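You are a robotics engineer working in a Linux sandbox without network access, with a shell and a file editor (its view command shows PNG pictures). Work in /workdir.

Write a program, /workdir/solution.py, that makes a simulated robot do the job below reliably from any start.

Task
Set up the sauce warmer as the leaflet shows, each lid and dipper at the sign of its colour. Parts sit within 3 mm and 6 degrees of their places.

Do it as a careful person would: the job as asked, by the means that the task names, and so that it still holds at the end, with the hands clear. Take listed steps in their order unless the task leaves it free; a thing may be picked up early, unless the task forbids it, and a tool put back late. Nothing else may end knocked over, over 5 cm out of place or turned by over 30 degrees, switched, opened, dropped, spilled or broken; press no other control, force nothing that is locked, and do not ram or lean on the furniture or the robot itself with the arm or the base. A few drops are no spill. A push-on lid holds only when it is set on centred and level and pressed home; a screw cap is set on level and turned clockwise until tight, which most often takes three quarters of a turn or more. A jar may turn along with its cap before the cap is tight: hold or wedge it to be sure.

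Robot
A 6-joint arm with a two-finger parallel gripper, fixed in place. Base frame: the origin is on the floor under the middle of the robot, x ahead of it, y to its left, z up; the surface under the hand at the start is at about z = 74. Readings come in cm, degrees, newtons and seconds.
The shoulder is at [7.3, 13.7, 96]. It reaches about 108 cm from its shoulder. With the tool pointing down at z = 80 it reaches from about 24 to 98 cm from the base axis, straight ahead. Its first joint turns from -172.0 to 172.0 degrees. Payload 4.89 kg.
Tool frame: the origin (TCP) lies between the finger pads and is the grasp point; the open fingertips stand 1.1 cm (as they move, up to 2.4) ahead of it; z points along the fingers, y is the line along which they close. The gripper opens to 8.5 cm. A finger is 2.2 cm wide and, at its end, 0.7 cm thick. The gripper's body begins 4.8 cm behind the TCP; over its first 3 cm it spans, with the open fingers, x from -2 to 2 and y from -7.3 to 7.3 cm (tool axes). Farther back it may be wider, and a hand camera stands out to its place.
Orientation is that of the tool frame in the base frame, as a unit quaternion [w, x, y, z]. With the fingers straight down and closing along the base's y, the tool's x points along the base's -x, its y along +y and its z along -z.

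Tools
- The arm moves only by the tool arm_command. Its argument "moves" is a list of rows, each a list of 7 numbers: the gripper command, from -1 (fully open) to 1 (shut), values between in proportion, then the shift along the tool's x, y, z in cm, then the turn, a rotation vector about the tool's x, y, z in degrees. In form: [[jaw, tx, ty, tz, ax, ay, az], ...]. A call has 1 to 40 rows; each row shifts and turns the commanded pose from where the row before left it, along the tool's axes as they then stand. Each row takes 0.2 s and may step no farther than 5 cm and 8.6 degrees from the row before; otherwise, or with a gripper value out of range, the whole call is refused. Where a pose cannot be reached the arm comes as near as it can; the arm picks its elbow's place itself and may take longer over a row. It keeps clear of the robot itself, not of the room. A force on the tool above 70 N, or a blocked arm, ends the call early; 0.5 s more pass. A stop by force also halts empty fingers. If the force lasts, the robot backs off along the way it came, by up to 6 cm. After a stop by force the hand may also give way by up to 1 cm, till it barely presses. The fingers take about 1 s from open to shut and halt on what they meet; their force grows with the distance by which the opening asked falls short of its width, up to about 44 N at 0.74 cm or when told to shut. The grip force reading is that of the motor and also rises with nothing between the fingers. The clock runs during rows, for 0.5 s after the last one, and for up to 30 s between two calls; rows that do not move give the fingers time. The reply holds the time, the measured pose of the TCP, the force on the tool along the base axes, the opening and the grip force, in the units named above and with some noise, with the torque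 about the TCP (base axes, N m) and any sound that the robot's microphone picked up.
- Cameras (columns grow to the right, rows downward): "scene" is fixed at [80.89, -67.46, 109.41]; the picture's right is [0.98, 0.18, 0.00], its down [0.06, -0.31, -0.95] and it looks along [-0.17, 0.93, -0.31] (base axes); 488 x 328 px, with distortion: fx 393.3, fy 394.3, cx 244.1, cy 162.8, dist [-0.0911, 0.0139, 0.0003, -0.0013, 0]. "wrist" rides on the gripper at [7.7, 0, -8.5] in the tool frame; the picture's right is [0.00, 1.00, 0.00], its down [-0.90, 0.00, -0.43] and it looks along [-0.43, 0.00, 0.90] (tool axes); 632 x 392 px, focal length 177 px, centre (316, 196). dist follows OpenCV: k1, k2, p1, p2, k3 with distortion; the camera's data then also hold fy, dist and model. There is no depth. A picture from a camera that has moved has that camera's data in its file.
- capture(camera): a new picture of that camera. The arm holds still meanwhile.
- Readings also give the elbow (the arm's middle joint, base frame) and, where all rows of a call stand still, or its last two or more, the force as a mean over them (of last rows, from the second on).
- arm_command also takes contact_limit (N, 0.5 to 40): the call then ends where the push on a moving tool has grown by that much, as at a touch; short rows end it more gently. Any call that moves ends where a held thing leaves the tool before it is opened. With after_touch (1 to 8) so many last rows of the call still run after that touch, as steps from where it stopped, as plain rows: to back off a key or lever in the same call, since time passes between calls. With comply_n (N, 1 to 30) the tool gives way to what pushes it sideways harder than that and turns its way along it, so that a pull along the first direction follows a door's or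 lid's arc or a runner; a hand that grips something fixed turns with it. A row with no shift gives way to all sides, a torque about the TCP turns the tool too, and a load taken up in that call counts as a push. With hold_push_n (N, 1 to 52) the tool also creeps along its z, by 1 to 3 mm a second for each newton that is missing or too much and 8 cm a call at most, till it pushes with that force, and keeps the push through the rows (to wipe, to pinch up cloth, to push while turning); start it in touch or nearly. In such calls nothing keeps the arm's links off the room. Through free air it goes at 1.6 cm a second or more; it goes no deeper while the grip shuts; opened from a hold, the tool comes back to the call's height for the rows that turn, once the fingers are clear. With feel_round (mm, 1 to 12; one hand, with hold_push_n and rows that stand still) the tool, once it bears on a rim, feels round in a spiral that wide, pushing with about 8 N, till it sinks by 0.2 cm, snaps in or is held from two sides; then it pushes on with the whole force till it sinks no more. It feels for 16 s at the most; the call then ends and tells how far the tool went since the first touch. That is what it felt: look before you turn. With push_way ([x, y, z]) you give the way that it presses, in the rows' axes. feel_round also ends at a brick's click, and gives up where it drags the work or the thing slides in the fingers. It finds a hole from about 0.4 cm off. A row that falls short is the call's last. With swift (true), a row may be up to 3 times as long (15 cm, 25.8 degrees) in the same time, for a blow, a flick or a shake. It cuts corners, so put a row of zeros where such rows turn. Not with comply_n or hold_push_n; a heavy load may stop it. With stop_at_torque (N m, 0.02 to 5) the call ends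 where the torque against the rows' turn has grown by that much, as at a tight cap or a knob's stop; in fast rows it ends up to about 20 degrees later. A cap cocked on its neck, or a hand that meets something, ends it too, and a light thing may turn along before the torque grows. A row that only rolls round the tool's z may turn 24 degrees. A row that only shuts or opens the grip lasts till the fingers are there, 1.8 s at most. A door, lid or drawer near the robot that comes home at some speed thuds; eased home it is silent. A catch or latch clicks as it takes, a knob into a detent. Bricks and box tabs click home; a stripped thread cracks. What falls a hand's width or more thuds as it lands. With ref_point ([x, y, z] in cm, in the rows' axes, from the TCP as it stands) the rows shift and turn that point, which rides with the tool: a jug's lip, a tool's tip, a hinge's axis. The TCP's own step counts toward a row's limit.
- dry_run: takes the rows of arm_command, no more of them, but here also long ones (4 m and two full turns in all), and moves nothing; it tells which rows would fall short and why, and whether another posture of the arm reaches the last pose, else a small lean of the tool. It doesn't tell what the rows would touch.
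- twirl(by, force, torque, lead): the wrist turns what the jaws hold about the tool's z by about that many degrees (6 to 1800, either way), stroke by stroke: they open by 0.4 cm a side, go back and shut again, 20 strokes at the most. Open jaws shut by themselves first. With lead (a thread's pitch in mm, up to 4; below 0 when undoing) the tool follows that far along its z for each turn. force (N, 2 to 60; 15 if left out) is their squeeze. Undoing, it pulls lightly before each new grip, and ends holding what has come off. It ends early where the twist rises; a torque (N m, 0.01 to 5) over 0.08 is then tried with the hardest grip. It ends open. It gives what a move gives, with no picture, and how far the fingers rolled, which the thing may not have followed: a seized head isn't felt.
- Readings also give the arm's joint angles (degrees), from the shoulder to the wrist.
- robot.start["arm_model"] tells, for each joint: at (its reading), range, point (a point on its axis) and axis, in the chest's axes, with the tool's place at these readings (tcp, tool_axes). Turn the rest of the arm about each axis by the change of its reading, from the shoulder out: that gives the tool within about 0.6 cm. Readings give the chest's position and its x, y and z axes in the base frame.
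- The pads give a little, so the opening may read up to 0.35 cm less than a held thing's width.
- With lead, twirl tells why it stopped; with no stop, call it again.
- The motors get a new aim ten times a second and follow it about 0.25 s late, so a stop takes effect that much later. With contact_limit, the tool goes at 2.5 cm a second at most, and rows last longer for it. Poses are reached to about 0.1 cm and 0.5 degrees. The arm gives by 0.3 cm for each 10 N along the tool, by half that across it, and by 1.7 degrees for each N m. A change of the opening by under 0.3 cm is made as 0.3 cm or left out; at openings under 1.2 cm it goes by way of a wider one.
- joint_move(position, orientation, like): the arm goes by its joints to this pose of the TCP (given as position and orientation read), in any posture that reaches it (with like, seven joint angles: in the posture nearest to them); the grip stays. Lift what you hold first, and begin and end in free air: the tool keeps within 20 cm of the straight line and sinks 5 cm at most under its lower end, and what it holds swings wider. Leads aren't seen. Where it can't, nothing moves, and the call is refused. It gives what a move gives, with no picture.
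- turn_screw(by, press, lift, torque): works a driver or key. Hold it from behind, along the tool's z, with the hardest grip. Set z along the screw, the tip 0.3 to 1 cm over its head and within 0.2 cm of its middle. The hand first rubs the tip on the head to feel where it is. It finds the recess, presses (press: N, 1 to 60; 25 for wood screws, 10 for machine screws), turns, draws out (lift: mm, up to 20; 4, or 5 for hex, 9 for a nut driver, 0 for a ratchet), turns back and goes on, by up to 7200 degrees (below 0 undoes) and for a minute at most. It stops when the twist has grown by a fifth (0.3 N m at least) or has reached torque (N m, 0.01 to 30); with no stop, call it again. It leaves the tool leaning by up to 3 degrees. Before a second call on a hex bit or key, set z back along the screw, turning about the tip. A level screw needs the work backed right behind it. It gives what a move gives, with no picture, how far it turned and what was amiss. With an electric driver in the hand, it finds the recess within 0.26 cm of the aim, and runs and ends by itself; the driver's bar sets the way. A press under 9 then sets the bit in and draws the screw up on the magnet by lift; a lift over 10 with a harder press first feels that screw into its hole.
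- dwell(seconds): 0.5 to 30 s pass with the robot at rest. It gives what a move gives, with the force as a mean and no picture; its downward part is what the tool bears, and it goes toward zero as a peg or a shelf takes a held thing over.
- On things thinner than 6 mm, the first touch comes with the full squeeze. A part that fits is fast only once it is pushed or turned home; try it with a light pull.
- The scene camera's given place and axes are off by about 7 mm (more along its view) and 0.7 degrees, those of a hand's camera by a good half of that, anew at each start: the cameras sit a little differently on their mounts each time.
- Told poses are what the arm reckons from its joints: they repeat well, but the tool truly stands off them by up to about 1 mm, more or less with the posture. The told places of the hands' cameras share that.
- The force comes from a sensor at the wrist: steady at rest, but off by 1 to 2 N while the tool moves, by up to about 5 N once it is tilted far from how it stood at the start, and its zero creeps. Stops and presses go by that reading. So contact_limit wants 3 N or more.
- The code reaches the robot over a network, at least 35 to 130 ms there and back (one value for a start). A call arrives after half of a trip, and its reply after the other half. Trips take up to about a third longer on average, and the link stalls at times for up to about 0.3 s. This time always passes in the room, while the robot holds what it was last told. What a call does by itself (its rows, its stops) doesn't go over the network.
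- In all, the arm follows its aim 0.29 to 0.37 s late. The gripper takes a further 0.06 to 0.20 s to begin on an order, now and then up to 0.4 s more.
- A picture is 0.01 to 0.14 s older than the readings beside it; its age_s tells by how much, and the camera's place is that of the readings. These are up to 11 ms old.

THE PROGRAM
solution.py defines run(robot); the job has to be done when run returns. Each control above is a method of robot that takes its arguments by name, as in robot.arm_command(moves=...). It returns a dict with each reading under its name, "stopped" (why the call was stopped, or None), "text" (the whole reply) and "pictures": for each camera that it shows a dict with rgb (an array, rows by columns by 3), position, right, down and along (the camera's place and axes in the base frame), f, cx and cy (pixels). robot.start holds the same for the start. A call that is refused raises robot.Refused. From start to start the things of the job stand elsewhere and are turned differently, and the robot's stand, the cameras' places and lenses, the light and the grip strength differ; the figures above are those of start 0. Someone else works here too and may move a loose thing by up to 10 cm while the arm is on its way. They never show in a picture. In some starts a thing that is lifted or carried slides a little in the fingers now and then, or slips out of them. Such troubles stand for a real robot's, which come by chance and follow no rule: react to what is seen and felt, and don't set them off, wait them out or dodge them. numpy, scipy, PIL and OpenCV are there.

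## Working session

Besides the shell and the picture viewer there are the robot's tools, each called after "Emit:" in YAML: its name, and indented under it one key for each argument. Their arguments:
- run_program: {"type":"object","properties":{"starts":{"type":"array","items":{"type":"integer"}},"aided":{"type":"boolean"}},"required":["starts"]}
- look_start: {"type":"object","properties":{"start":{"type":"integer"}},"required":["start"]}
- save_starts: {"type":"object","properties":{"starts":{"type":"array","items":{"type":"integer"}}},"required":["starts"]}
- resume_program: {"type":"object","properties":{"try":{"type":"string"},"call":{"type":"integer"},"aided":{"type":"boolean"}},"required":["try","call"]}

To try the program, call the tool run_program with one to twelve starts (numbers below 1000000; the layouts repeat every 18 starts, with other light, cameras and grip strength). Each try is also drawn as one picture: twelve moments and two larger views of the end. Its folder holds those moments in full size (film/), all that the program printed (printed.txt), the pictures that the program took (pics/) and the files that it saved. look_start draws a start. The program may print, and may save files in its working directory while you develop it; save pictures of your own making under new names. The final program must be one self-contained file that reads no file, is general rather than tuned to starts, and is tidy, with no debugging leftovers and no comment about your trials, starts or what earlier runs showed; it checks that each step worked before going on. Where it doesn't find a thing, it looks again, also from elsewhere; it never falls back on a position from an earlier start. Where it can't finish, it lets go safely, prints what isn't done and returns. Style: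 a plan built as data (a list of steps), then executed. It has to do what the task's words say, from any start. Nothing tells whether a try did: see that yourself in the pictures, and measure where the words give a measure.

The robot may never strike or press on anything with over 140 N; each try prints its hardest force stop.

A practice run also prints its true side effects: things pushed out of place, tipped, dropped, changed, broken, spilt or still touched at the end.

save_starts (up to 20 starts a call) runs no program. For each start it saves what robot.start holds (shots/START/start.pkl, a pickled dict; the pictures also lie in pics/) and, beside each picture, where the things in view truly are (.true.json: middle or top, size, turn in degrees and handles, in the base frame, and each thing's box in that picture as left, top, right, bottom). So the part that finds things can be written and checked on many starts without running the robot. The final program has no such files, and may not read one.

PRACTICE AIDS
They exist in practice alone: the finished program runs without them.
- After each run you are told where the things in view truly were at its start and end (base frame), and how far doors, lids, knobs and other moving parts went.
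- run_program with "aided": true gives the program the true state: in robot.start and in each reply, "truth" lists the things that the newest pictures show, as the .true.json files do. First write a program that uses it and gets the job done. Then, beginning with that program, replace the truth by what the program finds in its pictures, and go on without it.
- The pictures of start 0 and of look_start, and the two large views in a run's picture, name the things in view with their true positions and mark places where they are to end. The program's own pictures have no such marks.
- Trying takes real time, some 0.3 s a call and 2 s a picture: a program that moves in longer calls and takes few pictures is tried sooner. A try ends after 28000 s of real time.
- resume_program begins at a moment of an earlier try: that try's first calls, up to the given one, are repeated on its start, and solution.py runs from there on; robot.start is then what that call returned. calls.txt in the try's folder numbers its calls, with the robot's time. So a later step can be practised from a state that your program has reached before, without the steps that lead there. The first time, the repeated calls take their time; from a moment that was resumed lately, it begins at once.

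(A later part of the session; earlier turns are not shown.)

```bash
cd /workdir; cat src/a_geometry.py src/b_parts.py
```

```text
"""Sets up the sauce warmer as its leaflet shows.

Every part is found by fitting a model of its edges to pictures of the hand camera. A grasp is
chosen that is clear of all other things both where the part lies and where it goes. The part is
looked at again in the hand, lowered into its seat by touch, and checked there.

Units are cm, degrees and newtons. A pose is a 4 x 4 matrix, in the robot's base frame unless
its name or comment says otherwise.
"""
import collections
import contextlib
import dataclasses
import functools
import itertools
from dataclasses import dataclass

import cv2
import numpy as np
from scipy import ndimage
from scipy.spatial.transform import Rotation


# ---------------------------------------------------------------------------------- geometry

X, Y, Z = np.eye(3)


def shift(*offset):
    pose = np.eye(4)
    pose[:3, 3] = np.ravel(offset)
    return pose


def spin(vector):
    """The turn about a vector by its length in degrees."""
    pose = np.eye(4)
    pose[:3, :3] = cv2.Rodrigues(np.radians(np.asarray(vector, float)))[0]
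    return pose


def spin_of(pose):
    return Rotation.from_matrix(pose[:3, :3]).as_rotvec(degrees=True)


def inverse(pose):
    return np.linalg.inv(pose)


def moved(pose, points):
    return np.asarray(points) @ pose[:3, :3].T + pose[:3, 3]


def norm(vectors):
    return np.linalg.norm(vectors, axis=-1)


def unit(vectors):
    return vectors / np.maximum(norm(vectors), 1e-9)[..., None]


def cross(a, b):
    """The cross product of two single vectors (much quicker than numpy's for these)."""
    return np.array([a[1] * b[2] - a[2] * b[1], a[2] * b[0] - a[0] * b[2], a[0] * b[1] - a[1] * b[0]])


def angle_between(a, b):
    return np.degrees(np.arccos(np.clip(unit(a) @ unit(b), -1, 1)))


def swing(a, b):
    """The shortest turn that takes direction a to direction b, as a vector."""
    return unit(cross(a, b)) * angle_between(a, b)


def nudged(pose, offset=(0, 0, 0), turn=(0, 0, 0), about=None):
    """The pose turned about a point (its own origin if none) and shifted, along the base axes."""
    about = pose[:3, 3] if about is None else about
    return shift(about + offset) @ spin(turn) @ shift(-about) @ pose


def heading(pose):
    return np.degrees(np.arctan2(pose[1, 0], pose[0, 0]))


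def wrapped(degrees):
    return (degrees + 180) % 360 - 180


def gap(pose, goal):
    """How far two poses lie apart, in cm and in degrees."""
    return norm(pose[:3, 3] - goal[:3, 3]), norm(spin_of(inverse(pose) @ goal))


def spaced(a, b, step):
    """Points about one step apart along a line, without its ends."""
    a, b = np.asarray(a, float), np.asarray(b, float)
    count = max(1, round(float(norm(b - a)) / step))
    return a + np.outer((np.arange(count) + 0.5) / count, b - a)


def ring(count):
    """Level directions, evenly spread."""
    angles = np.linspace(0, 2 * np.pi, count, endpoint=False)
    return np.c_[np.cos(angles), np.sin(angles), 0 * angles]


class Shape:
    """Boxes and upright cylinders with cuts through them, and the edges and colours they show."""

    def __init__(self, step=0.35):
        self.step = step
        self.solids, self.cuts = [], []     # rows of: middle, half size, whether round
        self.drums = []                     # round walls, whose outline moves with the view
        self.points, self.tangents = np.zeros((0, 3)), np.zeros((0, 3))
        self.facing = np.zeros((0, 3))      # the side from which alone an edge shows, if any
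        self.patches = {}                   # colour: rows of a point and its normal
        self.dyed = None                    # a solid that is all of one colour: see dye()
        self.mark = None                    # points round a word or a wick, and the side from which it shows

    def edge(self, points, tangents, facing):
        self.points = np.vstack([self.points, points])
        self.tangents = np.vstack([self.tangents, np.broadcast_to(tangents, points.shape)])
        self.facing = np.vstack([self.facing, np.broadcast_to(facing, points.shape)])

    def line(self, *corners, facing=0):
        for a, b in itertools.pairwise(np.array(corners, float)):
            self.edge(spaced(a, b, self.step), unit(b - a), facing)

    def rectangle(self, x, y, length, width, z, facing=0):
        self.line(*[(x + i * length / 2, y + j * width / 2, z)
                    for i, j in ((1, 1), (-1, 1), (-1, -1), (1, -1), (1, 1))], facing=facing)

    def circle(self, x, y, radius, z, facing=0):
        out = ring(4 * round(1.6 * radius / self.step))
        self.edge(out * radius + (x, y, z), np.cross(Z, out), facing)

    def box(self, x, y, length, width, low, high, edges="", cut=False):
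        (self.cuts if cut else self.solids).append(
            (x, y, (low + high) / 2, length / 2, width / 2, (high - low) / 2 + 0.01 * cut, 0))
        for z, facing in self.levels(low, high, edges):
            self.rectangle(x, y, length, width, z, facing)
        if "side" in edges:
            for i, j in itertools.product((-length / 2, length / 2), (-width / 2, width / 2)):
                self.line((x + i, y + j, low), (x + i, y + j, high))

    def cylinder(self, x, y, radius, low, high, edges="", cut=False):
        (self.cuts if cut else self.solids).append(
            (x, y, (low + high) / 2, radius, radius, (high - low) / 2 + 0.01 * cut, 1))
        for z, facing in self.levels(low, high, edges):
            self.circle(x, y, radius, z, facing)
        if "side" in edges:
            self.drums.append((spaced((x, y, low), (x, y, high), self.step), radius))

    @staticmethod
    def levels(low, high, edges):
        """A sheet shows only the outline of the face that is turned to the eye."""
        named = {"top": [(high, 0)], "foot": [(low, 0)], "sheet": [(high, Z), (low, -Z)]}
        return [level for name in edges.split() for level in named.get(name, [])]

    def paint(self, colour, points, normals=0):
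        """Points at which a colour shows; if they have normals, only while these point up."""
        rows = np.c_[points, np.broadcast_to(normals, np.shape(points))]
        self.patches[colour] = np.vstack([self.patches.get(colour, np.zeros((0, 6))), rows])

    def paint_wall(self, colour, radius, heights, rise=0.0):
        for z in heights:
            self.paint(colour, ring(16) * radius + z * Z, unit(ring(16) + rise * Z))

    def dye(self, colour, doubt=0.6):
        """The solid that was added last is all of a colour; a pixel of it without that colour casts so much doubt."""
        *middle, a, b, c, is_round = self.solids[-1]
        rim = ring(16) if is_round else np.array([(i, j, 0) for i in (-1, 1) for j in (-1, 1)])
        self.dyed = colour, doubt, np.vstack([rim + Z, rim - Z]) * (a, b, c) + middle

    def colours_at(self, pose):
        """For each colour that shows at a pose, where it does."""
        up = {colour: np.where(rows[:, 3:].any(1), rows[:, 3:] @ pose[2, :3], 1)
              for colour, rows in self.patches.items()}
        least = min(0.6, max(values.max() for values in up.values()) - 0.05)
        return {colour: moved(pose, rows[up[colour] > least, :3])
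                for colour, rows in self.patches.items() if up[colour].max() > least}

    def edges_from(self, eye):
        """Points and tangents of all edges, hidden or not, for an eye in the shape's frame."""
        shown = ((eye - self.points) * self.facing).sum(1) >= 0
        points, tangents = [self.points[shown]], [self.tangents[shown]]
        for axis, radius in self.drums:
            to_eye = (eye - axis[0]) * (1, 1, 0)
            cos = radius / max(norm(to_eye), 1e-6)
            if cos < 0.9:
                for side in (-1, 1):
                    out = cos * unit(to_eye) + side * np.sqrt(1 - cos ** 2) * np.cross(Z, unit(to_eye))
                    points.append(axis + radius * out)
                    tangents.append(np.tile(Z, (len(axis), 1)))
        return np.vstack(points), np.vstack(tangents)

    @staticmethod
    def crossings(bodies, starts, ways):
        """How far along each ray it enters and leaves each body."""
        bodies = np.array(bodies)
        at, ways = starts[:, None] - bodies[:, :3], np.where(abs(ways) < 1e-7, 1e-7, ways)[:, None]
        half, is_round = bodies[:, 3:6] * np.sign(ways), bodies[:, 6] > 0
        near, far = (-half - at) / ways, (half - at) / ways
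        enter, leave = near.max(-1), far.min(-1)
        a, b = (ways[..., :2] ** 2).sum(-1), (at * ways)[..., :2].sum(-1)
        root = np.sqrt(np.maximum(b * b - a * ((at[..., :2] ** 2).sum(-1) - bodies[:, 3] ** 2), 0))
        return (np.where(is_round, np.maximum(enter, (-b - root) / a), enter),
                np.where(is_round, np.minimum(leave, (-b + root) / a), leave))

    def hides(self, points, eye):
        """Which points the shape hides from an eye, all in the shape's frame."""
        ways = unit(eye - points)
        enter, leave = self.crossings(self.solids, points, ways)
        enter = np.maximum(enter, 0)
        blocked = (leave - enter > 0.06) & (enter < norm(eye - points)[:, None])
        if self.cuts:
            cut_in, cut_out = self.crossings(self.cuts, points, ways)
            blocked &= ~((cut_in[:, None] < enter[..., None] + 0.05)
                         & (cut_out[:, None] > leave[..., None] - 0.05)).any(-1)
        return blocked.any(-1)

    def distance(self, points, bore=2.0):
        """How far points in the shape's frame lie outside it (negative inside); round cuts go deeper by bore."""
        def nearest(bodies, bore):
            bodies = np.array(bodies)
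            at, is_round = points[:, None] - bodies[:, :3], bodies[:, 6] > 0
            x, y, z = np.moveaxis(abs(at) - bodies[:, 3:6], -1, 0)
            x = np.where(is_round, np.hypot(at[..., 0], at[..., 1]) - bodies[:, 3], x)
            over = np.stack([x, np.where(is_round, -np.inf, y), z - bore * is_round])
            return (np.sqrt((np.maximum(over, 0) ** 2).sum(0)) + np.minimum(over.max(0), 0)).min(1)
        outside = nearest(self.solids, 0)
        return np.maximum(outside, -nearest(self.cuts, bore)) if self.cuts else outside

    def outline(self):
        """Points about 1 cm apart along the rims of all its solids, and round the middle of tall round ones."""
        rims = Shape(step=1.0)
        for x, y, z, a, b, c, is_round in self.solids:
            if is_round:
                for level in (z - c, z, z + c) if c > 1 else (z - c, z + c):
                    rims.circle(x, y, a, level)
            else:
                rims.box(x, y, 2 * a, 2 * b, z - c, z + c, "top side foot")
        return rims.points

    def bounds(self):
        solids = np.array(self.solids)
        return (solids[:, :3] - solids[:, 3:6]).min(0), (solids[:, :3] + solids[:, 3:6]).max(0)

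    def middle(self):
        return np.mean(self.bounds, axis=0)

    def radius(self):
        return norm(self.bounds[1] - self.middle)


# ------------------------------------------------------------------------------------- parts
# A shape's origin is the middle of its foot. The base's x runs along it, its signs are at -y.

TABLE_HEIGHT = 74.0
BOARD_SIZE = np.array([88.0, 34.0])
BOARD_THICKNESS = 1.0
COLOURS = ("red", "green", "yellow")
PITCH = 9.0                                  # between the three places of the warmer
DECK = 1.8                                   # height of the base's deck
CANDLE_Y, DIPPER_Y, SIGN_Y = -1.0, 6.4, -7.84
PANEL_X, PANEL_HEIGHT, SIGN_HEIGHT = 14.0, 8.0, 4.38
PLATE_THICKNESS, RIM_THICKNESS, POT_HEIGHT, LID_PLUG = 0.5, 0.3, 5.2, 0.5


def either_way(*values):
    return sorted({sign * value for value in values for sign in (-1, 1)})


def board_shape():
    shape = Shape(step=1.5)
    shape.box(0, 0, *BOARD_SIZE, -BOARD_THICKNESS, 0, "top")
    shape.paint("wood", [(x, y, 0) for x in range(-43, 44, 2) for y in range(-16, 17, 4)])
    shape.paint("grey", [(x, y, 0) for x in range(-48, 49, 2) for y in range(-18, 19, 4)
                         if abs(x) > 44 or abs(y) > 17])
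    return shape


def leaflet_shape():
    shape = Shape(step=0.7)
    shape.box(0, 14.85, 42.0, 29.7, -0.3, 0, "top")
    shape.paint("white", [(x, y, 0) for x in np.linspace(-20, 20, 21) for y in (0.5, 1.5)]
                + [(x, y, 0) for x in either_way(17, 19, 20.5) for y in (3, 5, 7)])
    return shape


def base_shape():
    shape = Shape(step=0.5)
    shape.box(0, 0, 29.87, 17.47, 0, DECK, "top")
    for x in (-PITCH, 0, PITCH):
        for y, inner, top in ((CANDLE_Y, 2.29, 2.4), (DIPPER_Y, 1.89, 2.95)):
            shape.cylinder(x, y, inner + 0.3, DECK, top, "top foot")
            shape.cylinder(x, y, inner, DECK, top, "foot", cut=True)
            shape.circle(x, y, inner, top - 0.09)
        shape.box(x, SIGN_Y, 5.92, 1.21, DECK, 2.96, "top side foot")
        shape.box(x, SIGN_Y, 5.34, 0.6, DECK, 2.96, cut=True)
        shape.rectangle(x, SIGN_Y, 5.32, 0.57, 2.8)
    for x in (-PANEL_X, PANEL_X):
        shape.box(x, CANDLE_Y, 1.19, 9.68, DECK, 3.97, "top side foot")
        shape.box(x, CANDLE_Y, 0.64, 9.16, DECK, 3.97, cut=True)
        shape.rectangle(x, CANDLE_Y, 0.62, 9.14, 3.8)
    shape.paint("grey", [(x, y, DECK) for x in (-13, -4.5, 4.5, 13) for y in (-6.5, -3, 2, 5, 8)])
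    return shape


def candle_shape():
    shape = Shape(step=0.25)
    shape.cylinder(0, 0, 2.19, 0, 2.18, "top side foot")
    shape.circle(0, 0, 2.0, 2.18)
    shape.paint("white", np.vstack([ring(8) * 1.6, ring(4) * 0.7]) + (0, 0, 2.17), Z)
    shape.paint("grey", ring(8) * 1.3, -Z)
    shape.paint_wall("grey", 2.1, (0.6, 1.6), -0.2)
    shape.mark = np.mgrid[-0.5:0.51:0.1, -0.5:0.51:0.1, 2.3:2.4].reshape(3, -1).T, Z
    return shape


def panel_shape(faces=True):
    """Without its faces, only its corners: all that tells its pose when it is seen edge on."""
    shape = Shape(step=0.3)
    shape.box(0, 0, 0.47, 8.94, 0, PANEL_HEIGHT - 0.02)
    shape.box(0, 0, 0.47, 3.96, PANEL_HEIGHT - 0.02, 8.95)
    shape.box(0, 0, 0.47, 3.44, 8.95, 9.19)
    corners = [(4.47, 0), (4.47, 7.98), (1.98, 7.98), (1.72, 9.19)]
    corners += [(-y, z) for y, z in corners[::-1]]
    for y, z in corners:
        shape.edge(np.array([(x, y, z) for x in (-0.1, 0, 0.1)]), X, 0)
    for side in (-1, 1) if faces else ():
        x = 0.23 * side
        shape.line(*[(x, y, z) for y, z in corners + corners[:1]])
        for y in either_way(0.8, 2.4):
            shape.line((x, y - 0.19, 2.84), (x, y - 0.19, 6.34), (x, y + 0.19, 6.34),
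                       (x, y + 0.19, 2.84), (x, y - 0.19, 2.84), facing=side * X)
    shape.paint("grey", [(0, y, 8.0) for y in either_way(2.6, 3.3, 4)] + [(0, y, 9.1) for y in (-1.3, 0, 1.3)], Z)
    for side in (X, -X):
        shape.paint("grey", [(0, y, z) for y in (-3.5, 0, 3.5) for z in (1.2, 4.5, 7.2)], side)
    return shape


def plate_shape():
    shape = Shape(step=0.45)
    shape.box(0, 0, 30.46, 9.43, 0, PLATE_THICKNESS, "sheet")
    for x in (-PITCH, 0, PITCH):
        shape.cylinder(x, 0, 3.7, 0, PLATE_THICKNESS, "sheet", cut=True)
    for x in (-PANEL_X, PANEL_X):
        shape.box(x, 0, 0.65, 4.19, 0, PLATE_THICKNESS, "sheet", cut=True)
    shape.paint("grey", [(x, y, PLATE_THICKNESS) for x in (-13, -4.5, 4.5, 13) for y in (-3.5, 3.5)])
    return shape


def pot_shape():
    shape = Shape(step=0.3)
    shape.cylinder(0, 0, 4.17, POT_HEIGHT - RIM_THICKNESS, POT_HEIGHT - 0.02, "sheet")
    shape.cylinder(0, 0, 3.58, 0, POT_HEIGHT - RIM_THICKNESS, "side")
    shape.cylinder(0, 0, 3.43, 0.15, POT_HEIGHT - 0.02, "top foot", cut=True)
    shape.circle(0, 0, 3.58, 0, facing=-Z)
    shape.paint("grey", np.vstack([ring(12) * 3.8, ring(4) * 2]) + (0, 0, POT_HEIGHT - 0.05), Z)
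    shape.paint("grey", ring(8) * 2.5, -Z)
    shape.paint_wall("grey", 3.5, (1.2, 3.6), -0.2)
    return shape


def lid_shape(colour):
    shape = Shape(step=0.25)
    shape.cylinder(0, 0, 3.25, 0, LID_PLUG)
    shape.cylinder(0, 0, 4.1, LID_PLUG, 0.8, "sheet")
    shape.cylinder(0, 0, 1.06, 0.8, 3.1, "top side foot")
    shape.dye(colour)
    shape.paint(colour, [(x, y, z) for x, y, _ in ring(4) * 0.6 for z in (1.5, 2.7)], Z)
    shape.paint_wall(colour, 0.6, (1.5, 2.7), 0.5)
    shape.paint("grey", ring(12) * 3.5 + (0, 0, 0.8))
    return shape


def dipper_shape(colour):
    """The stem stands on the cup's +y side."""
    shape = Shape(step=0.25)
    shape.cylinder(0, 0, 1.78, 0, 3.0, "top side")
    shape.cylinder(0, 0, 1.62, 0.15, 3.0, cut=True)
    shape.circle(0, 0, 1.78, 0, facing=-Z)
    shape.box(0, 1.5, 0.98, 0.22, 3.05, 10.0, "side")
    shape.box(0, 1.5, 1.48, 1.06, 10.08, 13.92, "top side foot")
    shape.dye(colour)
    shape.paint(colour, [(x, 1.5, z) for x in (-0.35, 0.35) for z in (10.7, 11.6, 12.5, 13.4)])
    return shape


def sign_shape(colour):
    shape = Shape(step=0.25)
    shape.box(0, 0, 5.14, 0.47, 0, SIGN_HEIGHT, "top side foot")
    shape.dye(colour, doubt=2.0)
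    shape.paint(colour, [(x, 0, z) for x in (-2.2, -1.1, 0, 1.1, 2.2) for z in (4.0, 3.5, 1.6)])
    shape.mark = np.mgrid[-2:2.01:0.1, 0:1, 2.6:3.51:0.15].reshape(3, -1).T, 0 * X
    return shape


def blocks(*boxes):
    shape = Shape()
    for box in boxes:
        shape.box(*box)
    return shape


def table_shape():
    """The board and the table, sunk a little under what lies on them, and the wall, in the board's frame."""
    return blocks((0, 0, *BOARD_SIZE, -2, -0.1), (0, 20, 146, 79, -5, -0.1 - BOARD_THICKNESS),
                  (0, 62, 200, 8, -5, 80))


@dataclass(frozen=True, eq=False)
class Grasp:
    """A way to hold a part: the tool's pose in the part's frame."""
    tool: np.ndarray
    width: float
    cost: float
    sidle: float = 0.0              # the fingers come in from this far along the tool's x
    wedging: tuple = ()             # the tool's poses from closing the fingers on, if it then leans over
    grounded: bool = False          # the fingertips go down to what the part lies on
    rearing: bool = False           # the part is stood up on its foot before it is lifted
    makeshift: bool = False         # it is not sure enough to put the part into its seat
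    profile: Shape = None           # what shows of the part in the fingers, if that is not its shape

    @property
    def first(self):
        """The tool's pose in which the fingers close."""
        return self.wedging[0] if self.wedging else self.tool

    @property
    def opening(self):
        return min(self.width + (0.95 if self.grounded else 1.2), FULL_OPENING)


def grasps(points, closings, width, leans, depths, cost=0.0, sidles=(0.0,), **traits):
    """Grasps from above, leaning about the closing line, with the tips some depth past a point."""
    result = []
    for point, closing, lean, sidle in itertools.product(points, closings, leans, sidles):
        axes, along = np.eye(4), -X if closing[2] else -Z
        axes[:3, :3] = np.c_[cross(closing, along), closing, along]
        result += [Grasp(shift(point) @ axes @ spin(lean * Y) @ shift(0, 0, depth - fingertip(width)),
                         width, cost + min(abs(lean), 75) / 50 + 0.7 * rank, sidle, **traits)
                   for rank, depth in enumerate(depths)]
    return result


def all_round(points, closings, width, depth, leans=range(-180, 180, 20), **traits):
    """Grasps that only serve to get a part out of an awkward place."""
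    return grasps(points, closings, width, leans, (depth,), 1.5, makeshift=True, **traits)


def flat_grasps(height, closings, width, leans, **traits):
    """Grasps on the edges of a sheet that lies flat: the fingers' lowest corners are at its far face."""
    result = []
    for grasp in grasps([0 * X], closings, width, either_way(*leans), (0,), 2, grounded=True, **traits):
        down = unit(grasp.tool[:3, 2] * (1, 1, 0))
        corners = moved(grasp.tool, [(x, 0, fingertip(width)) for x in (-1.1, 1.1)])
        lowest = corners[(corners @ (down + 0.01 * Z)).argmax()]
        result.append(dataclasses.replace(grasp, tool=shift(0.1 * down + height * Z - lowest) @ grasp.tool))
    return result


def wedge_grasps():
    """The plate is too wide for the fingers, and too heavy to stay level when pinched off its middle.

    So a bridge between its holes is pinched and raised and, while the far end still rests, the hand
    leans over until one finger is under the bridge and the other on top.
    """
    result = []
    for side in (-1, 1):
        bridge = np.array([side * PITCH / 2, 0, PLATE_THICKNESS / 2])
        for grasp in grasps([bridge], (X, -X), 1.45, [0], (1.35,)):
            *path, tool = [nudged(shift(-0.5 * Z) @ grasp.tool, lift * Z, -lean * side * Y, bridge)
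                           for lift, lean in ((2.0, 13), (2.7, 26), (2.7, 55), (0, 43))]
            result.append(dataclasses.replace(grasp, tool=tool, wedging=(grasp.tool, *path), grounded=True))
    return result


@dataclass(frozen=True, eq=False)
class Kind:
    name: str
    shape: Shape
    symmetry: int           # so many turns about its z leave it the same; 0 if it is round
    rests: tuple            # how it may stand: (turn, heights of its lowest point over the board)
    tumbles: tuple = ()     # the turns in which it may lie after a fall, the handiest first
    grasps: tuple = ()
    stand: Shape = None     # what holds it up at the start
    entry: float = 0.0      # how deep it goes into its seat
    drop: float = 0.0       # how far over its seat the fingers have to let it go
    play: float = 0.0       # how far off the middle of its seat it is sure to go in
    steady: tuple = (0,)    # the tilts at which it can be let go on the board, to end up standing

    def equivalents(self, pose):
        """The poses that are the same as one, for all that shows."""
        return [pose @ spin(turn * Z) for turn in range(0, 360, 360 // (self.symmetry or 24))]

    @property
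    def falls(self):
        """The rests in which it may lie on the board or the table."""
        return tuple((turn, [height]) for turn in self.tumbles for height in (0, -BOARD_THICKNESS))

    def slants(self):
        """Turns in which it may lie or lean on other things after a fall."""
        tilts = range(5, 31, 5) if self.shape.radius > 10 else range(20, 180, 25)
        rolls = range(0, 360 // self.symmetry, 45) if self.symmetry else [0]
        leaning = [spin_of(spin(tilt * X) @ spin(roll * Z)) for tilt in tilts for roll in rolls]
        return [0 * X, *self.tumbles, *leaning] if self.tumbles else []


def make_kinds():
    on_board, on_table = (0 * X, [0.0]), (0 * X, [-BOARD_THICKNESS])

    def anywhere(tilt):
        return on_board, on_table, (tilt * X, [-BOARD_THICKNESS])
    rolled = [spin_of(spin((94.5 + 6.5 * np.cos(np.radians(roll))) * X) @ spin(roll * Z))
              for roll in range(0, 360, 40)]
    both_x, both_y, both_z, edge_on = (X, -X), (Y, -Y), (Z, -Z), panel_shape(faces=False)
    kinds = [
        Kind("leaflet", leaflet_shape(), 1, ((60 * X, [-0.8]),), stand=blocks((0, 14, 41.6, 27, -15, -0.3))),
        Kind("base", base_shape(), 1, (on_board,)),
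        Kind("plate", plate_shape(), 2, ((0 * X, [1.5]),), (0 * X,), wedge_grasps(),
             blocks(*[(x, 0, 0.6, 11, -1.5, 0) for x in either_way(PITCH / 2)]), entry=1.2, play=0.04),
        Kind("pot", pot_shape(), 0, anywhere(15), (-97 * Y, 180 * Y),
             grasps([(0, 0, 5.05)], [Y], 8.3, either_way(0, 12, 24, 36), (0.8,), sidles=(-3, 3))
             + grasps([(0, 0, 2.0)], [Y], 7.16, either_way(*range(60, 181, 15)), (0.8,), cost=1)
             + all_round([(2.6, 0, 2.6)], both_z, 5.2, 0.8, [0])
             + all_round([(3.8, 0, 5.05)], both_x, 0.74, 0.8, either_way(0, 25, 50)),
             entry=4.9, drop=0.9, play=0.05),
        Kind("candle", candle_shape(), 0, anywhere(19), (-90 * Y, 180 * Y),
             grasps([(0, 0, 1.75)], [Y], 4.38, either_way(0, 12, 24, 36, 48, 60), (0.8, 0.45))
             + grasps([(0, 0, 1.0)], [Y], 4.38, either_way(*range(75, 181, 15)), (0.6, 0), cost=1)
             + all_round([(1.2, 0, 1.1)], both_z, 2.18, 0.6, [0]), entry=0.6),
        *(Kind(f"{colour} lid", lid_shape(colour), 0, anywhere(15), (-141 * Y, 180 * Y),
               grasps([(0, 0, 2.4)], [Y], 2.2, either_way(0, 12, 24, 36, 48), (1.15, 0.7))
               + all_round([(0, 0, 2.2)], [Y], 2.2, 0.6, either_way(60, 75, 90, 105))
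               + all_round([(0, 0, 0.65)], [Y], 8.2, 0.8, either_way(*range(45, 136, 15)))
               + all_round([(0, 0, 0.65)], [Y], 8.2, 0.8, either_way(150, 165, 180), sidles=(-3, 3))
               + all_round([(2.7, 0, 0.4)], both_z, 0.8, 0.5, [0]), entry=0.5, play=0.1, steady=(0, 30, 55))
          for colour in COLOURS),
        *(Kind(f"{colour} sign", sign_shape(colour), 2, (on_board,), (90 * X,),
               grasps([(0, 0, 3.4)], both_x, 5.2, either_way(*range(0, 100, 12)), (1.4, 0.9))
               + grasps(np.outer((0.8, 2.0, 3.2), Z), both_x, 5.2, either_way(*range(45, 181, 15)), (0.3,), cost=0.5)
               + flat_grasps(3.4, both_x, 5.2, (35, 48, 60, 90, 115))
               + all_round([(0, 0, 2.2)], both_z, 4.38, 0.3, either_way(90), grounded=True)
               + all_round([(0, 0, 2.2)], both_y, 0.5, -0.8, range(-180, 180, 30)),
               blocks((0, 0, 6.1, 1.3, 0, 1.25)), entry=1.2)
          for colour in COLOURS),
        *(Kind(f"{colour} dipper", dipper_shape(colour), 1, (on_board, on_table), rolled,
               grasps([(0, 1.5, 12.2)], both_y, 1.2, either_way(0, 15, 30, 45, 60), (1.5,))
               + grasps([(0, 1.5, 12.2)], both_x, 1.6, either_way(0, 15, 30, 45, 60), (1.5,))
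               + grasps([(0, 0, 1.8)], ring(24), 3.6, either_way(40, 50, 62, 75, 90, 105, 120), (0.6,))
               + all_round([(0, -0.4, 1.5)], both_z, 3.0, 0.5)
               + all_round([(0, 1.5, 5.5), (0, 1.5, 8)], both_x, 0.98, 0.5, either_way(60, 90, 120))
               + all_round([(0, 1.5, 12)], both_x, 1.6, 0.3, either_way(75, 90, 110, 130))
               + all_round([(0, 1.5, 12)], both_y, 1.2, 0.3, either_way(75, 90, 110, 130)),
               entry=1.2)
          for colour in COLOURS),
        Kind("panel", panel_shape(), 2, (on_board,), (90 * Y,),
             grasps([(0, 0, 8.0)], both_x, 0.5, either_way(0, 15, 30, 45), (1.5,), profile=edge_on)
             + grasps([(0, y, 7.0) for y in either_way(2.8)], both_x, 0.5, either_way(*range(0, 61, 15)), (1.5,),
                      cost=1, profile=edge_on)
             + flat_grasps(8.8, both_y, 3.96, (35, 45, 55), rearing=True)
             + all_round([(0, y, 4.0) for y in either_way(3.3)], both_z, 7.98, 0.3, (0, 180), grounded=True)
             + all_round([(0, 0, 4.2)], both_x, 0.5, -2.8, range(-180, 180, 30)),
             blocks((0, 0, 1.3, 9.9, 0, 1.6)), entry=2.2, steady=())]
    return {kind.name: kind for kind in kinds}
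```

```bash
cd /workdir; cat src/c_gripper.py src/d_vision.py
```

```text
# ----------------------------------------------------------------------------------- gripper

FULL_OPENING = 8.5
CAMERA_IN_TOOL = shift(7.65, 0, -8.6) @ spin(-25.46 * Y) @ spin(90 * Z)


def fingertip(opening):
    """How far ahead of the TCP the fingertips stand."""
    return np.sqrt(5.715 ** 2 - (opening / 2 - 0.6) ** 2) - 3.265


def finger_blocks(opening):
    """The fingers, their links and the palm as convex blocks: (outline in y and z, half of x)."""
    y, z = opening / 2, fingertip(opening)
    elbow = (6.4 + 0.17 * y, -6.0 - 0.7 * y)
    right = [([(y, z), (y + 0.75, z), (y + 0.75, z - 3.8), (y, z - 3.8)], 1.1),
             ([(y + 0.7, z - 0.6), (y + 1.4, z - 0.8), (y + 1.45, z - 4.4), (y + 0.7, z - 4.4)], 1.0),
             ([(y + 0.1, z - 3.9), (y + 1.5, z - 3.8), (y + 1.5, z - 5.0), (1.9, -8.6), (0.6, -7.8),
               (y + 0.1, z - 4.6)], 1.95),
             ([(y + 1.4, z - 4.2), (y + 3.0, z - 4.2), (y + 3.45, z - 4.8), elbow,
               (elbow[0] - 0.6, elbow[1] - 1.2), (3.0, -9.8), (y + 1.4, z - 5.4)], 1.4)]
    left = [([(-a, b) for a, b in outline], half) for outline, half in right]
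    palm = [(1.6, -4.9), (3.0, -6.0), (4.3, -9.0), (3.8, -10.5)]
    return right + left + [(palm + [(-a, b) for a, b in palm[::-1]], 1.9)]


@functools.cache
def hand_shape(opening):
    """The gripper roughly, for what it hides from its own camera."""
    tip = fingertip(opening)
    return blocks((0, 0, 3.9, 13, -10, -4.9),
                  *[(0, y, 2.2, 1.4, tip - 4, tip) for y in either_way(opening / 2 + 0.7)],
                  *[(0, y, 3.9, 3.3, -5, tip - 3.9) for y in either_way(opening / 2 + 1.7)])


@functools.cache
def hand_balls(opening):
    """Small balls all over the gripper, its camera and the wrist: rows of x, y, z and radius."""
    balls = []
    for outline, half in finger_blocks(opening):
        fine = half < 1.2
        step, radius = (0.55, 0.0) if fine else (1.2, 0.2)
        rim = np.vstack([np.vstack([a, spaced(a, b, step)])
                         for a, b in itertools.pairwise(outline + outline[:1])])
        sides = np.linspace(-half, half, 3)
        balls += [(x, y, z, radius) for x in sides for y, z in rim]
        balls += [(x, *np.mean(outline, axis=0), radius) for x in sides]
    balls += [(0, 0, z, 4.0) for z in (-14, -17, -20)] + [(x, y, -11, 0.8) for x, y, _ in 3.2 * ring(12)]
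    balls += [(-4.3, y, z, 1.3) for y in (-0.9, 0.9) for z in (-9.6, -11.4)]
    balls += [(8.4, 0, -10.2, 2.1), (6.5, 0, -11.5, 1.5), (4.5, 0, -12.5, 1.5)]
    return np.array(balls)


# ------------------------------------------------------------------------------------ vision

def ramp(values, zero, one):
    return np.clip((values - zero) / (one - zero), 0, 1)


def sample(image, pixels):
    """Interpolated values of an image at an array of pixels of shape (n, m, 2)."""
    return cv2.remap(image, pixels.astype(np.float32), None, cv2.INTER_LINEAR,
                     borderMode=cv2.BORDER_REPLICATE)


class Mount:
    """How the hand camera truly sits, as a pose in the frame of the camera as it is told."""

    def __init__(self):
        self.pose = np.eye(4)


class View:
    """One picture of the hand camera."""

    def __init__(self, picture, opening, mount):
        self.rgb, self.mount = picture["rgb"], mount
        self.focal, self.centre = picture["f"], np.array([picture["cx"], picture["cy"]]) - 0.5
        self.told = shift(picture["position"])
        axes = np.c_[picture["right"], picture["down"], picture["along"]]
        self.told[:3, :3] = Rotation.from_matrix(axes).as_matrix()
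        self.free = self.mask_gripper(opening)
        self.carried = []       # the (shape, pose) in the fingers, which hides things in this view alone

    def mask_gripper(self, opening):
        mask = np.zeros(self.rgb.shape[:2], np.uint8)
        to_camera = inverse(CAMERA_IN_TOOL @ self.mount.pose)
        for outline, half in finger_blocks(opening):
            corners = moved(to_camera, [(x, y, z) for y, z in outline for x in (-half, half)])
            pixels = corners[:, :2] / np.maximum(corners[:, 2:], 0.5) * self.focal + self.centre
            cv2.fillConvexPoly(mask, cv2.convexHull(np.int32(pixels.round())), 1)
        mask[[0, -1]] = mask[:, [0, -1]] = 1
        return ndimage.distance_transform_edt(mask == 0).astype(np.float32)

    @property
    def camera(self):
        return self.told @ self.mount.pose

    @property
    def eye(self):
        return self.camera[:3, 3]

    def tones(self):
        """The picture, smoothed, with edges in shade about as strong as edges in light."""
        smooth = cv2.GaussianBlur(self.rgb.astype(np.float32), (0, 0), 0.55)
        return np.log(smooth + 0.25 * np.median(smooth))

    @property
    def hsv(self):
        """Hue, saturation and brightness, without the cast that shows on the grey gripper."""
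        gripper = self.rgb[ndimage.binary_erosion(self.free == 0, iterations=8)].mean(0)
        balanced = np.float32(self.rgb * (gripper[1] / gripper / 255))
        return cv2.cvtColor(cv2.GaussianBlur(balanced, (0, 0), 0.7), cv2.COLOR_RGB2HSV)

    def colours(self):
        """For each colour, how well each pixel fits it."""
        hue, strength, light = cv2.split(self.hsv)

        def hued(middle, half):
            return ramp(abs(wrapped(hue - middle)), half + 5, half) * ramp(light, 0.06, 0.12)
        grey = ramp(strength, 0.27, 0.17)
        return {"red": hued(3, 13) * ramp(strength, 0.42, 0.55),
                "green": hued(118, 30) * ramp(strength, 0.22, 0.35),
                "yellow": hued(45, 7) * ramp(strength, 0.52, 0.64),
                "wood": hued(39, 7) * ramp(strength, 0.18, 0.26),
                "grey": grey, "white": grey * ramp(light / np.median(light), 0.9, 1.25)}

    def project(self, points):
        """Pixels and depths of points."""
        local = moved(inverse(self.camera), points)
        depth = np.maximum(local[..., 2], 0.01)
        return local[..., :2] / depth[..., None] * self.focal + self.centre, depth

    def directions(self, points, tangents):
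        """The pixels of edge points, and the ways along and across their edges in the picture."""
        pixels = self.project(points)[0]
        along = unit(self.project(points + 0.05 * tangents)[0] - pixels)
        return pixels, along, np.c_[-along[:, 1], along[:, 0]]

    def shows(self, pixels, margin=0):
        """Which pixels lie in the picture and off the gripper."""
        column = np.clip(pixels[..., 0].round(), 0, self.free.shape[1] - 1).astype(int)
        row = np.clip(pixels[..., 1].round(), 0, self.free.shape[0] - 1).astype(int)
        return self.free[row, column] > margin

    def sees(self, points, bodies):
        """Which points are in the picture and not behind any of the (shape, pose) bodies."""
        seen, eye = self.shows(self.project(points)[0]), self.eye
        ways = unit(points - eye)
        for shape, pose in [*bodies, *self.carried]:
            to_body = moved(pose, shape.middle) - eye
            near = seen & (norm(np.cross(ways, to_body)) < shape.radius)
            if near.any():
                to_shape = inverse(pose)
                seen[near] = ~shape.hides(moved(to_shape, points[near]), moved(to_shape, eye))
        return seen

    def edges_of(self, shape, pose, others):
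        """The visible edge points of a shape and their tangents, in the shape's frame."""
        points, tangents = shape.edges_from(moved(inverse(pose), self.eye))
        placed, turned = moved(pose, points), tangents @ pose[:3, :3].T
        pixels, _, across = self.directions(placed, turned)
        keep = norm(np.cross(unit(placed - self.eye), turned)) > 0.25
        keep &= self.shows(pixels + 3 * across) & self.shows(pixels - 3 * across)
        keep[keep] = self.sees(placed[keep], [(shape, pose), *others])
        _, apart = np.unique(pixels[keep] // 1.5 @ (1, 1000), return_index=True)
        return points[keep][apart], tangents[keep][apart]

    def measure(self, points, tangents, reach):
        """Looks across modelled edges for the picture's edges, as far as reach pixels.

        Gives for each point the offset found in pixels, how clear the edge is (0 to 1), and how
        fast the point's pixel crosses the edge when the point shifts along the base axes.
        """
        (pixels, along, across), depth = self.directions(points, tangents), self.project(points)[1]
        steps = np.arange(-round(2 * reach) - 2, round(2 * reach) + 3) / 2
        lines = pixels[:, None] + steps[:, None] * across[:, None]
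        before, middle, after = (sample(self.tones, lines + side * along[:, None])
                                 for side in (-1.2, 0, 1.2))
        profile = (before + middle + after) / 3
        slope = norm(profile[:, 2:] - profile[:, :-2])
        drift = norm(after - before)[:, 1:-1] / 2.4
        steps = steps[1:-1]
        peak = (slope[:, 1:-1] >= slope[:, 2:]) & (slope[:, 1:-1] > slope[:, :-2])
        clear = ramp(slope, 0.02, 0.1) * ramp(drift / (slope + 1e-6), 0.55, 0.25)
        merit = peak * (clear * np.sqrt(slope) * np.exp(-(steps / reach) ** 2))[:, 1:-1]
        rows, best = np.arange(len(points)), merit.argmax(1) + 1
        a, b, c = (slope[rows, best + k] for k in (-1, 0, 1))
        offset = steps[best] + 0.25 * np.clip((a - c) / np.minimum(a - 2 * b + c, -1e-9), -1, 1)
        rate = np.c_[across * self.focal, -(across * (pixels - self.centre)).sum(1)] / depth[:, None]
        return offset, clear[rows, best] * (merit.max(1) > 0), rate @ self.camera[:3, :3].T


def edge_equations(view, pose, pivot, edges, reach):
    """Weighted equations for a small shift and turn of a shape about a point of its own, from one view."""
    points = moved(pose, edges[0])
    offset, clear, rate = view.measure(points, edges[1] @ pose[:3, :3].T, reach)
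    weight = np.sqrt(clear / (1 + (offset / (0.4 * reach)) ** 2))
    rate = rate * weight[:, None]
    arms = points - moved(pose, pivot)
    return np.c_[rate, np.radians(np.cross(arms, rate))], offset * weight, points
```

```bash
cd /workdir; cat src/e_search.py
```

```text
SURE = 0.33         # from this support on, a thing counts as found


def fit(shape, pose, views, others, give, reaches, axes=np.eye(3), pivot=None):
    """The pose near the given one at which the shape's edges meet those of the pictures.

    give tells how far it may be expected to shift along the axes and to turn about them, round
    the pivot or else its middle.
    """
    pivot = shape.middle if pivot is None else pivot
    frame = np.kron(np.eye(2), axes)
    stiffness = frame @ np.diag(1 / np.square(give, dtype=float)) @ frame.T
    total = np.zeros(6)
    for reach in reaches:
        edges = [view.edges_of(shape, pose, others) for view in views]
        for _ in range(3):
            matrix, vector = stiffness.copy(), -stiffness @ total
            for view, seen in zip(views, edges):
                if len(seen[0]):
                    rows, offsets, _ = edge_equations(view, pose, pivot, seen, reach)
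                    matrix += rows.T @ rows / reach
                    vector += rows.T @ offsets / reach
            step = np.linalg.solve(matrix, vector)
            total += step
            pose = nudged(pose, step[:3], step[3:], moved(pose, pivot))
    return pose


@dataclass(frozen=True)
class Match:
    """How well pictures bear out a shape at a pose: its edges and its colours, each from 0 to 1."""
    pose: np.ndarray
    edges: float
    colours: float
    shown: float        # how much of it the pictures would show, all added up

    @property
    def support(self):
        return self.edges * self.colours

    @property
    def merit(self):
        return self.support * self.shown ** 0.2


def match(shape, pose, views, others=()):
    met, count, agreed = 0.0, 0, collections.defaultdict(list)
    for view in views:
        points, tangents = view.edges_of(shape, pose, others)
        if len(points):
            offset, clear, _ = view.measure(moved(pose, points), tangents @ pose[:3, :3].T, 1.5)
            met += (clear * ramp(abs(offset), 1.4, 0.6)).sum()
            count += len(points)
        for colour, patch in shape.colours_at(pose).items():
            patch = patch[view.sees(patch, others)]
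            if len(patch):
                agreed[colour] += list(sample(view.colours[colour], view.project(patch)[0][None])[0])
    coloured = min((np.mean(values) for values in agreed.values()), default=1.0)
    return Match(pose, met / (count + 10), ramp(coloured, 0.15, 0.65), count / len(shape.points))


def fitted(shape, guess, views, others, give, reaches=(4, 3, 2, 1.5, 1.2)):
    return match(shape, fit(shape, guess, views, others, give, reaches), views, others)


class Glance:
    """A view of a part in the fingers. Its methods take and give the part's pose in the tool's frame.

    One view tells little about distance. But between the pads a part all but only slides straight
    up or down, under its weight or a push, and turns about the closing line.
    """

    def __init__(self, shape, view, tool, others):
        self.shape, self.view, self.tool, self.others = shape, view, tool, others
        self.plumb = spin(np.degrees(np.arctan2(-tool[2, 0], -tool[2, 2])) * Y)[:3, :3]     # its z is down

    def match(self, held):
        return match(self.shape, self.tool @ held, [self.view], self.others)

    def fit(self, held, give, reaches=(2, 1.5, 1.2)):
        return inverse(self.tool) @ fit(self.shape, self.tool @ held, [self.view], self.others, give, reaches,
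                                        self.tool[:3, :3] @ self.plumb, inverse(held)[:3, 3])

    def cover(self, held):
        """The pixels that the part's dyed solid would cover, each as a vote by its colour."""
        if not self.shape.dyed:
            return np.zeros(1)
        colour, doubt, corners = self.shape.dyed
        hull = cv2.convexHull(np.int32(16 * self.view.project(moved(self.tool @ held, corners))[0]))
        covered = cv2.fillConvexPoly(np.zeros(self.view.free.shape, np.uint8), hull, 1, shift=4)
        return (1.4 + doubt) * self.view.colours[colour][covered * self.view.free > 0] - doubt

    def doubt(self, offsets, turn):
        """How much better than no slide a slide has to explain the pictures."""
        return 0.03 + 0.04 * np.hypot(norm(offsets @ self.plumb / (0.1, 0.3, 0.5)), turn / 5) ** 0.7

    def slides(self, held):
        """A few poses after a slide that is large enough to show plainly, all with strong edges."""
        view, pose = self.view, self.tool @ held
        outline, tangents = view.edges_of(self.shape, pose, self.others)
        if not len(outline):
            return []
        some = slice(None, None, len(outline) // 60 + 1)
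        outline, tangents = outline[some], tangents[some]
        before, _, across = view.directions(moved(pose, outline), tangents @ pose[:3, :3].T)
        grid = np.mgrid[-0.18:0.19:0.06, 0:1, -1.2:2.31:0.07][:, :, 0].T @ self.plumb.T
        offsets, angles, merits = grid.reshape(-1, 3), np.arange(-24, 24.1, 0.5), []
        for angle in angles:
            pixels, _ = view.project(moved(self.tool, moved(spin(angle * Y) @ held, outline) + offsets[:, None]))
            slope = norm(sample(view.tones, pixels + across / 2) - sample(view.tones, pixels - across / 2))
            merits.append(np.where(view.shows(pixels), np.tanh(slope / 0.1), 0.3).mean(1) - self.doubt(offsets, angle))
        merits = np.reshape(merits, (-1, *grid.shape[:2]))
        peaks = np.where(merits == ndimage.maximum_filter(merits, (11, 7, 13)), merits, -1).ravel()
        guesses = [shift(offsets[index % len(offsets)]) @ spin(angles[index // len(offsets)] * Y) @ held
                   for index in np.argsort(-peaks)[:4]]
        return [slid for slid in (self.fit(guess, (0.02, 0.05, 0.07, 1, 1.5, 1)) for guess in guesses)
                if abs(((view.project(moved(self.tool @ slid, outline))[0] - before) * across).sum(1)).max() > 1.8]


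def likeliest_hold(held, slides, glances):
    """Of a part's pose in the hand, give or take a pixel, and some after slides, the one best borne out."""
    def merit(options):
        return np.mean([glance.match(option).edges + glance.cover(option).sum() / area
                        for glance, option in zip(glances, options)])

    def merit_of_slide(slid):
        slide = slid @ inverse(held)
        return merit([slid] * len(glances)) - glances[0].doubt(slide[:3, 3], norm(spin_of(slide)))
    area = max(len(glances[0].cover(held)), 300)
    still = merit([glance.fit(held, (0.02, 0.02, 0.04, 0.3, 0.4, 0.3), [1.2]) for glance in glances])
    return max([slid for slid in slides if merit_of_slide(slid) > still], key=merit_of_slide, default=held)


def calibrate(mount, shape, pose, views):
    """Finds how the camera sits on the hand from views of one level shape; gives the shape's pose."""
    stiffness = np.diag(1 / np.square([3, 3, 3, 0.001, 0.001, 10] + [0.5] * 6))
    for reach in (7, 6, 5, 4, 3, 2, 1.5, 1.2, 1.2):
        edges = [view.edges_of(shape, pose, ()) for view in views]
        for _ in range(4):
            matrix, vector = stiffness.copy(), np.zeros(12)
            for view, seen in zip(views, edges):
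                rows, offsets, points = edge_equations(view, pose, shape.middle, seen, reach)
                axes, rate = view.camera[:3, :3], rows[:, :3]
                rows = np.c_[rows, -rate @ axes, -np.radians(np.cross(points - view.eye, rate)) @ axes]
                matrix += rows.T @ rows
                vector += rows.T @ offsets
            step = np.linalg.solve(matrix, vector)
            pose = nudged(pose, step[:3], step[3:6], moved(pose, shape.middle))
            mount.pose = mount.pose @ shift(step[6:9]) @ spin(step[9:])
    return pose


class Sweep:
    """Level slices through a region, each holding the edges and colours that views see there.

    Only what truly lies in a slice falls on the same cells from all views, so sliding a shape's
    level edges over the slices finds it without a first guess.
    """

    def __init__(self, views, frame, low, high, cell=0.25):
        self.views, self.frame, self.cell = views, frame, cell
        x, y = np.meshgrid(*[np.arange(a, b, cell) for a, b in zip(low, high)])
        self.grid, self.slices = np.dstack([x, y, 0 * x]), {}

    def slice(self, level):
        if level not in self.slices:
            points = np.float32(moved(self.frame, self.grid + 2 * level * self.cell * Z))
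            sums, weights = {}, 0.03
            for view in self.views:
                pixels, _ = view.project(points)
                ways = points - view.eye
                nearness = 120 * self.cell * ways[..., 2] / (ways ** 2).sum(-1)
                weight = np.float32(view.shows(pixels, 4) * np.square(nearness ** 2))
                tones = sample(view.tones, pixels)
                dx, dy = (cv2.Sobel(tones, -1, *order, scale=1 / 8) for order in ((1, 0), (0, 1)))
                xx, yy, xy = (np.einsum("ijk,ijk->ij", a, b) for a, b in ((dx, dx), (dy, dy), (dx, dy)))
                layers = {name: sample(image, pixels) for name, image in view.colours.items()}
                layers.update(cos=(xx - yy) / (xx + yy + 0.003), sin=2 * xy / (xx + yy + 0.003))
                for name, layer in layers.items():
                    sums[name] = sums.get(name, 0) + layer * weight
                weights += weight
            self.slices[level] = {name: cv2.GaussianBlur(layer / weights, (0, 0), 0.6)
                                  for name, layer in sums.items()}
        return self.slices[level]

    def gather(self, name, points, weights, window):
        """For each cell of a window, the weighted mean of a layer at points laid out from it."""
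        (top, bottom), (left, right) = window
        total = np.zeros((bottom - top, right - left), np.float32)
        for (x, y, level), weight in zip(np.rint(points / self.cell / (1, 1, 2)).astype(int), weights):
            row, column = max(top + y, 0), max(left + x, 0)
            part = self.slice(level)[name][row:max(bottom + y, 0), column:max(right + x, 0)]
            total[row - top - y:, column - left - x:][:len(part), :part.shape[1]] += float(weight) * part
        return total / len(points)

    def score(self, shape, lie, allowed):
        """The score at each allowed cell for a shape that lies in a given way over it."""
        whole = [(0, size) for size in allowed.shape]
        score = allowed * np.min([self.gather(colour, patch, np.ones(len(patch)), whole)
                                  for colour, patch in shape.colours_at(lie).items()], axis=0)
        score *= score > 0.2
        if score.any():
            window = [(cells.min(), cells.max() + 1) for cells in np.nonzero(score)]
            eye = moved(inverse(lie), 500 * Z)
            points, tangents = shape.edges_from(eye)
            tangents = tangents @ lie[:3, :3].T
            keep = np.flatnonzero((abs(tangents[:, 2]) < 0.7) & ~shape.hides(points, eye))
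            keep = keep[::len(keep) // 200 + 1]
            points, doubled = moved(lie, points[keep]), 2 * np.arctan2(tangents[keep, 1], tangents[keep, 0])
            score[tuple(slice(*span) for span in window)] *= (
                0.15 - self.gather("cos", points, np.cos(doubled), window)
                - self.gather("sin", points, np.sin(doubled), window))
        return score

    def guesses(self, shape, lies, count, taken=()):
        """The likeliest poses of a shape whose middle is not over a (shape, pose) body in taken."""
        allowed = np.ones(self.grid.shape[:2], bool)
        for body, pose in taken:
            local = moved(inverse(pose) @ self.frame, self.grid)
            if abs(pose[2, 2]) > 0.7:
                allowed &= ((local < body.bounds[0]) | (local > body.bounds[1]))[..., :2].any(-1)
        best, which = np.zeros(allowed.shape, np.float32), np.zeros(allowed.shape, int)
        for index, lie in enumerate(lies):
            score = self.score(shape, lie, allowed)
            which[score > best] = index
            best = np.maximum(best, score)
        rows, columns = np.nonzero((best == ndimage.maximum_filter(best, 7)) & (best > 0.04))
        around = cv2.dilate(best, np.uint8(abs(np.hypot(*np.mgrid[-5:6, -5:6]) - 4.5) < 0.6))
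        order = np.argsort((0.85 * around - best)[rows, columns])[:count]       # peaks before ridges
        return [self.frame @ shift(self.grid[row, column]) @ lies[which[row, column]]
                for row, column in zip(rows[order], columns[order])]


def ways_to_lie(kind, turn, height):
    """Poses of a part at rest, headed every way, with its coloured spot over the origin."""
    shape, pose = kind.shape, spin(turn)
    spot = next(iter(shape.colours_at(pose).values())).mean(0)
    points = moved(pose, shape.outline)
    pose = shift(-spot[0], -spot[1], height - points[:, 2].min()) @ pose
    upright = abs(pose[2, 2]) > 0.999
    if kind.symmetry == 0:
        turns = [0] if upright else np.arange(0, 360, 30 if pose[2, 2] > 0.9 else 15)
    else:
        step = min(15, 40 / norm((points - spot)[:, :2]).max())
        turns = np.arange(0, 360 / kind.symmetry if upright else 360, max(step, 3))
    return [spin(angle * Z) @ pose for angle in turns]


def overlaps(shape, pose, others, taken, depth=0.25):
    """Whether a shape reaches into one of the other (shape, pose) bodies, or lies within a taken one."""
    def inside(point, body):
        return (np.minimum(point - body.bounds[0], body.bounds[1] - point) > -0.3).all()
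    return (any(body.distance(moved(inverse(at) @ pose, shape.outline), 0).min() < -depth for body, at in others)
            or any(inside(moved(inverse(at) @ pose, shape.middle), body) for body, at in taken))


def is_sound(shape, found, others, taken):
    return found.support > SURE and found.shown > 0.3 and not overlaps(shape, found.pose, others, taken, depth=0.4)


def fit_at_rest(kind, guess, sweep, others, give):
    """The match of a part that may be shifted and turned by give.

    If it all but stands upright, it does; and so for standing on the board or the table.
    """
    shape, views = kind.shape, sweep.views
    found = fitted(shape, guess, views, others, give)
    tilt = swing(found.pose[:3, 2], Z)
    if norm(tilt) > 14:
        return found
    upright = nudged(found.pose, turn=tilt, about=moved(found.pose, shape.middle))
    for floor in sweep.frame[2, 3] - np.array([0, BOARD_THICKNESS]):
        if abs(upright[2, 3] - floor) < 0.4:
            upright[2, 3], give = floor, (*give[:2], 0.01)
    level = fitted(shape, upright, views, others, (*give[:3], 0.01, 0.01, 8), (3, 2, 1.5, 1.2))
    leans = kind.tumbles and np.radians(norm(tilt)) * shape.radius > 0.35 and found.support > level.support + 0.05
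    return found if leans else level


def search(sweep, kind, rests, count, others, taken, along=()):
    """The matches of up to count parts of a kind that lie in one of the rests, the best first.

    The other bodies may hide a part, as may those along with it, whose poses are in its frame and
    which keep it from tilting.
    """
    shape, tilt, candidates, found = kind.shape, 0.5 if along else 8, [], []
    for turn, heights in rests:
        lies = [lie for height in heights for lie in ways_to_lie(kind, turn, height)]
        for guess in sweep.guesses(shape, lies, count + 2, taken):
            if not overlaps(shape, guess, others, taken, depth=0.25 * len(heights)):
                hiding = [*others, *((body, guess @ at) for body, at in along)]
                candidates.append(fit_at_rest(kind, guess, sweep, hiding, (1, 1, 0.2 * len(heights), tilt, tilt, 8)))
    for candidate in sorted(candidates, key=lambda candidate: -candidate.support):
        chosen = [(shape, other.pose) for other in found]
        if len(found) < count and is_sound(shape, candidate, [*others, *chosen], [*taken, *chosen]):
            found.append(candidate)
    return found


PLAIN = 0.08        # a face without a mark has less contrast than this


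def right_way_up(shape, pose, views):
    """The pose of a part, turned over if need be so that it has its mark where the views show one."""
    if not shape.mark:
        return pose
    points, facing = shape.mark

    def contrast(pose):
        at, way = moved(pose, points), pose[:3, :3] @ facing
        seen = [sample(view.tones, view.project(at)[0][None])[0].std(0).sum() for view in views
                if unit(view.eye - at.mean(0)) @ way >= 0.3 * norm(way)]
        return np.median(seen) if seen else PLAIN
    return max(pose, pose @ nudged(shift(shape.middle), turn=180 * Y) @ shift(-shape.middle), key=contrast)
```

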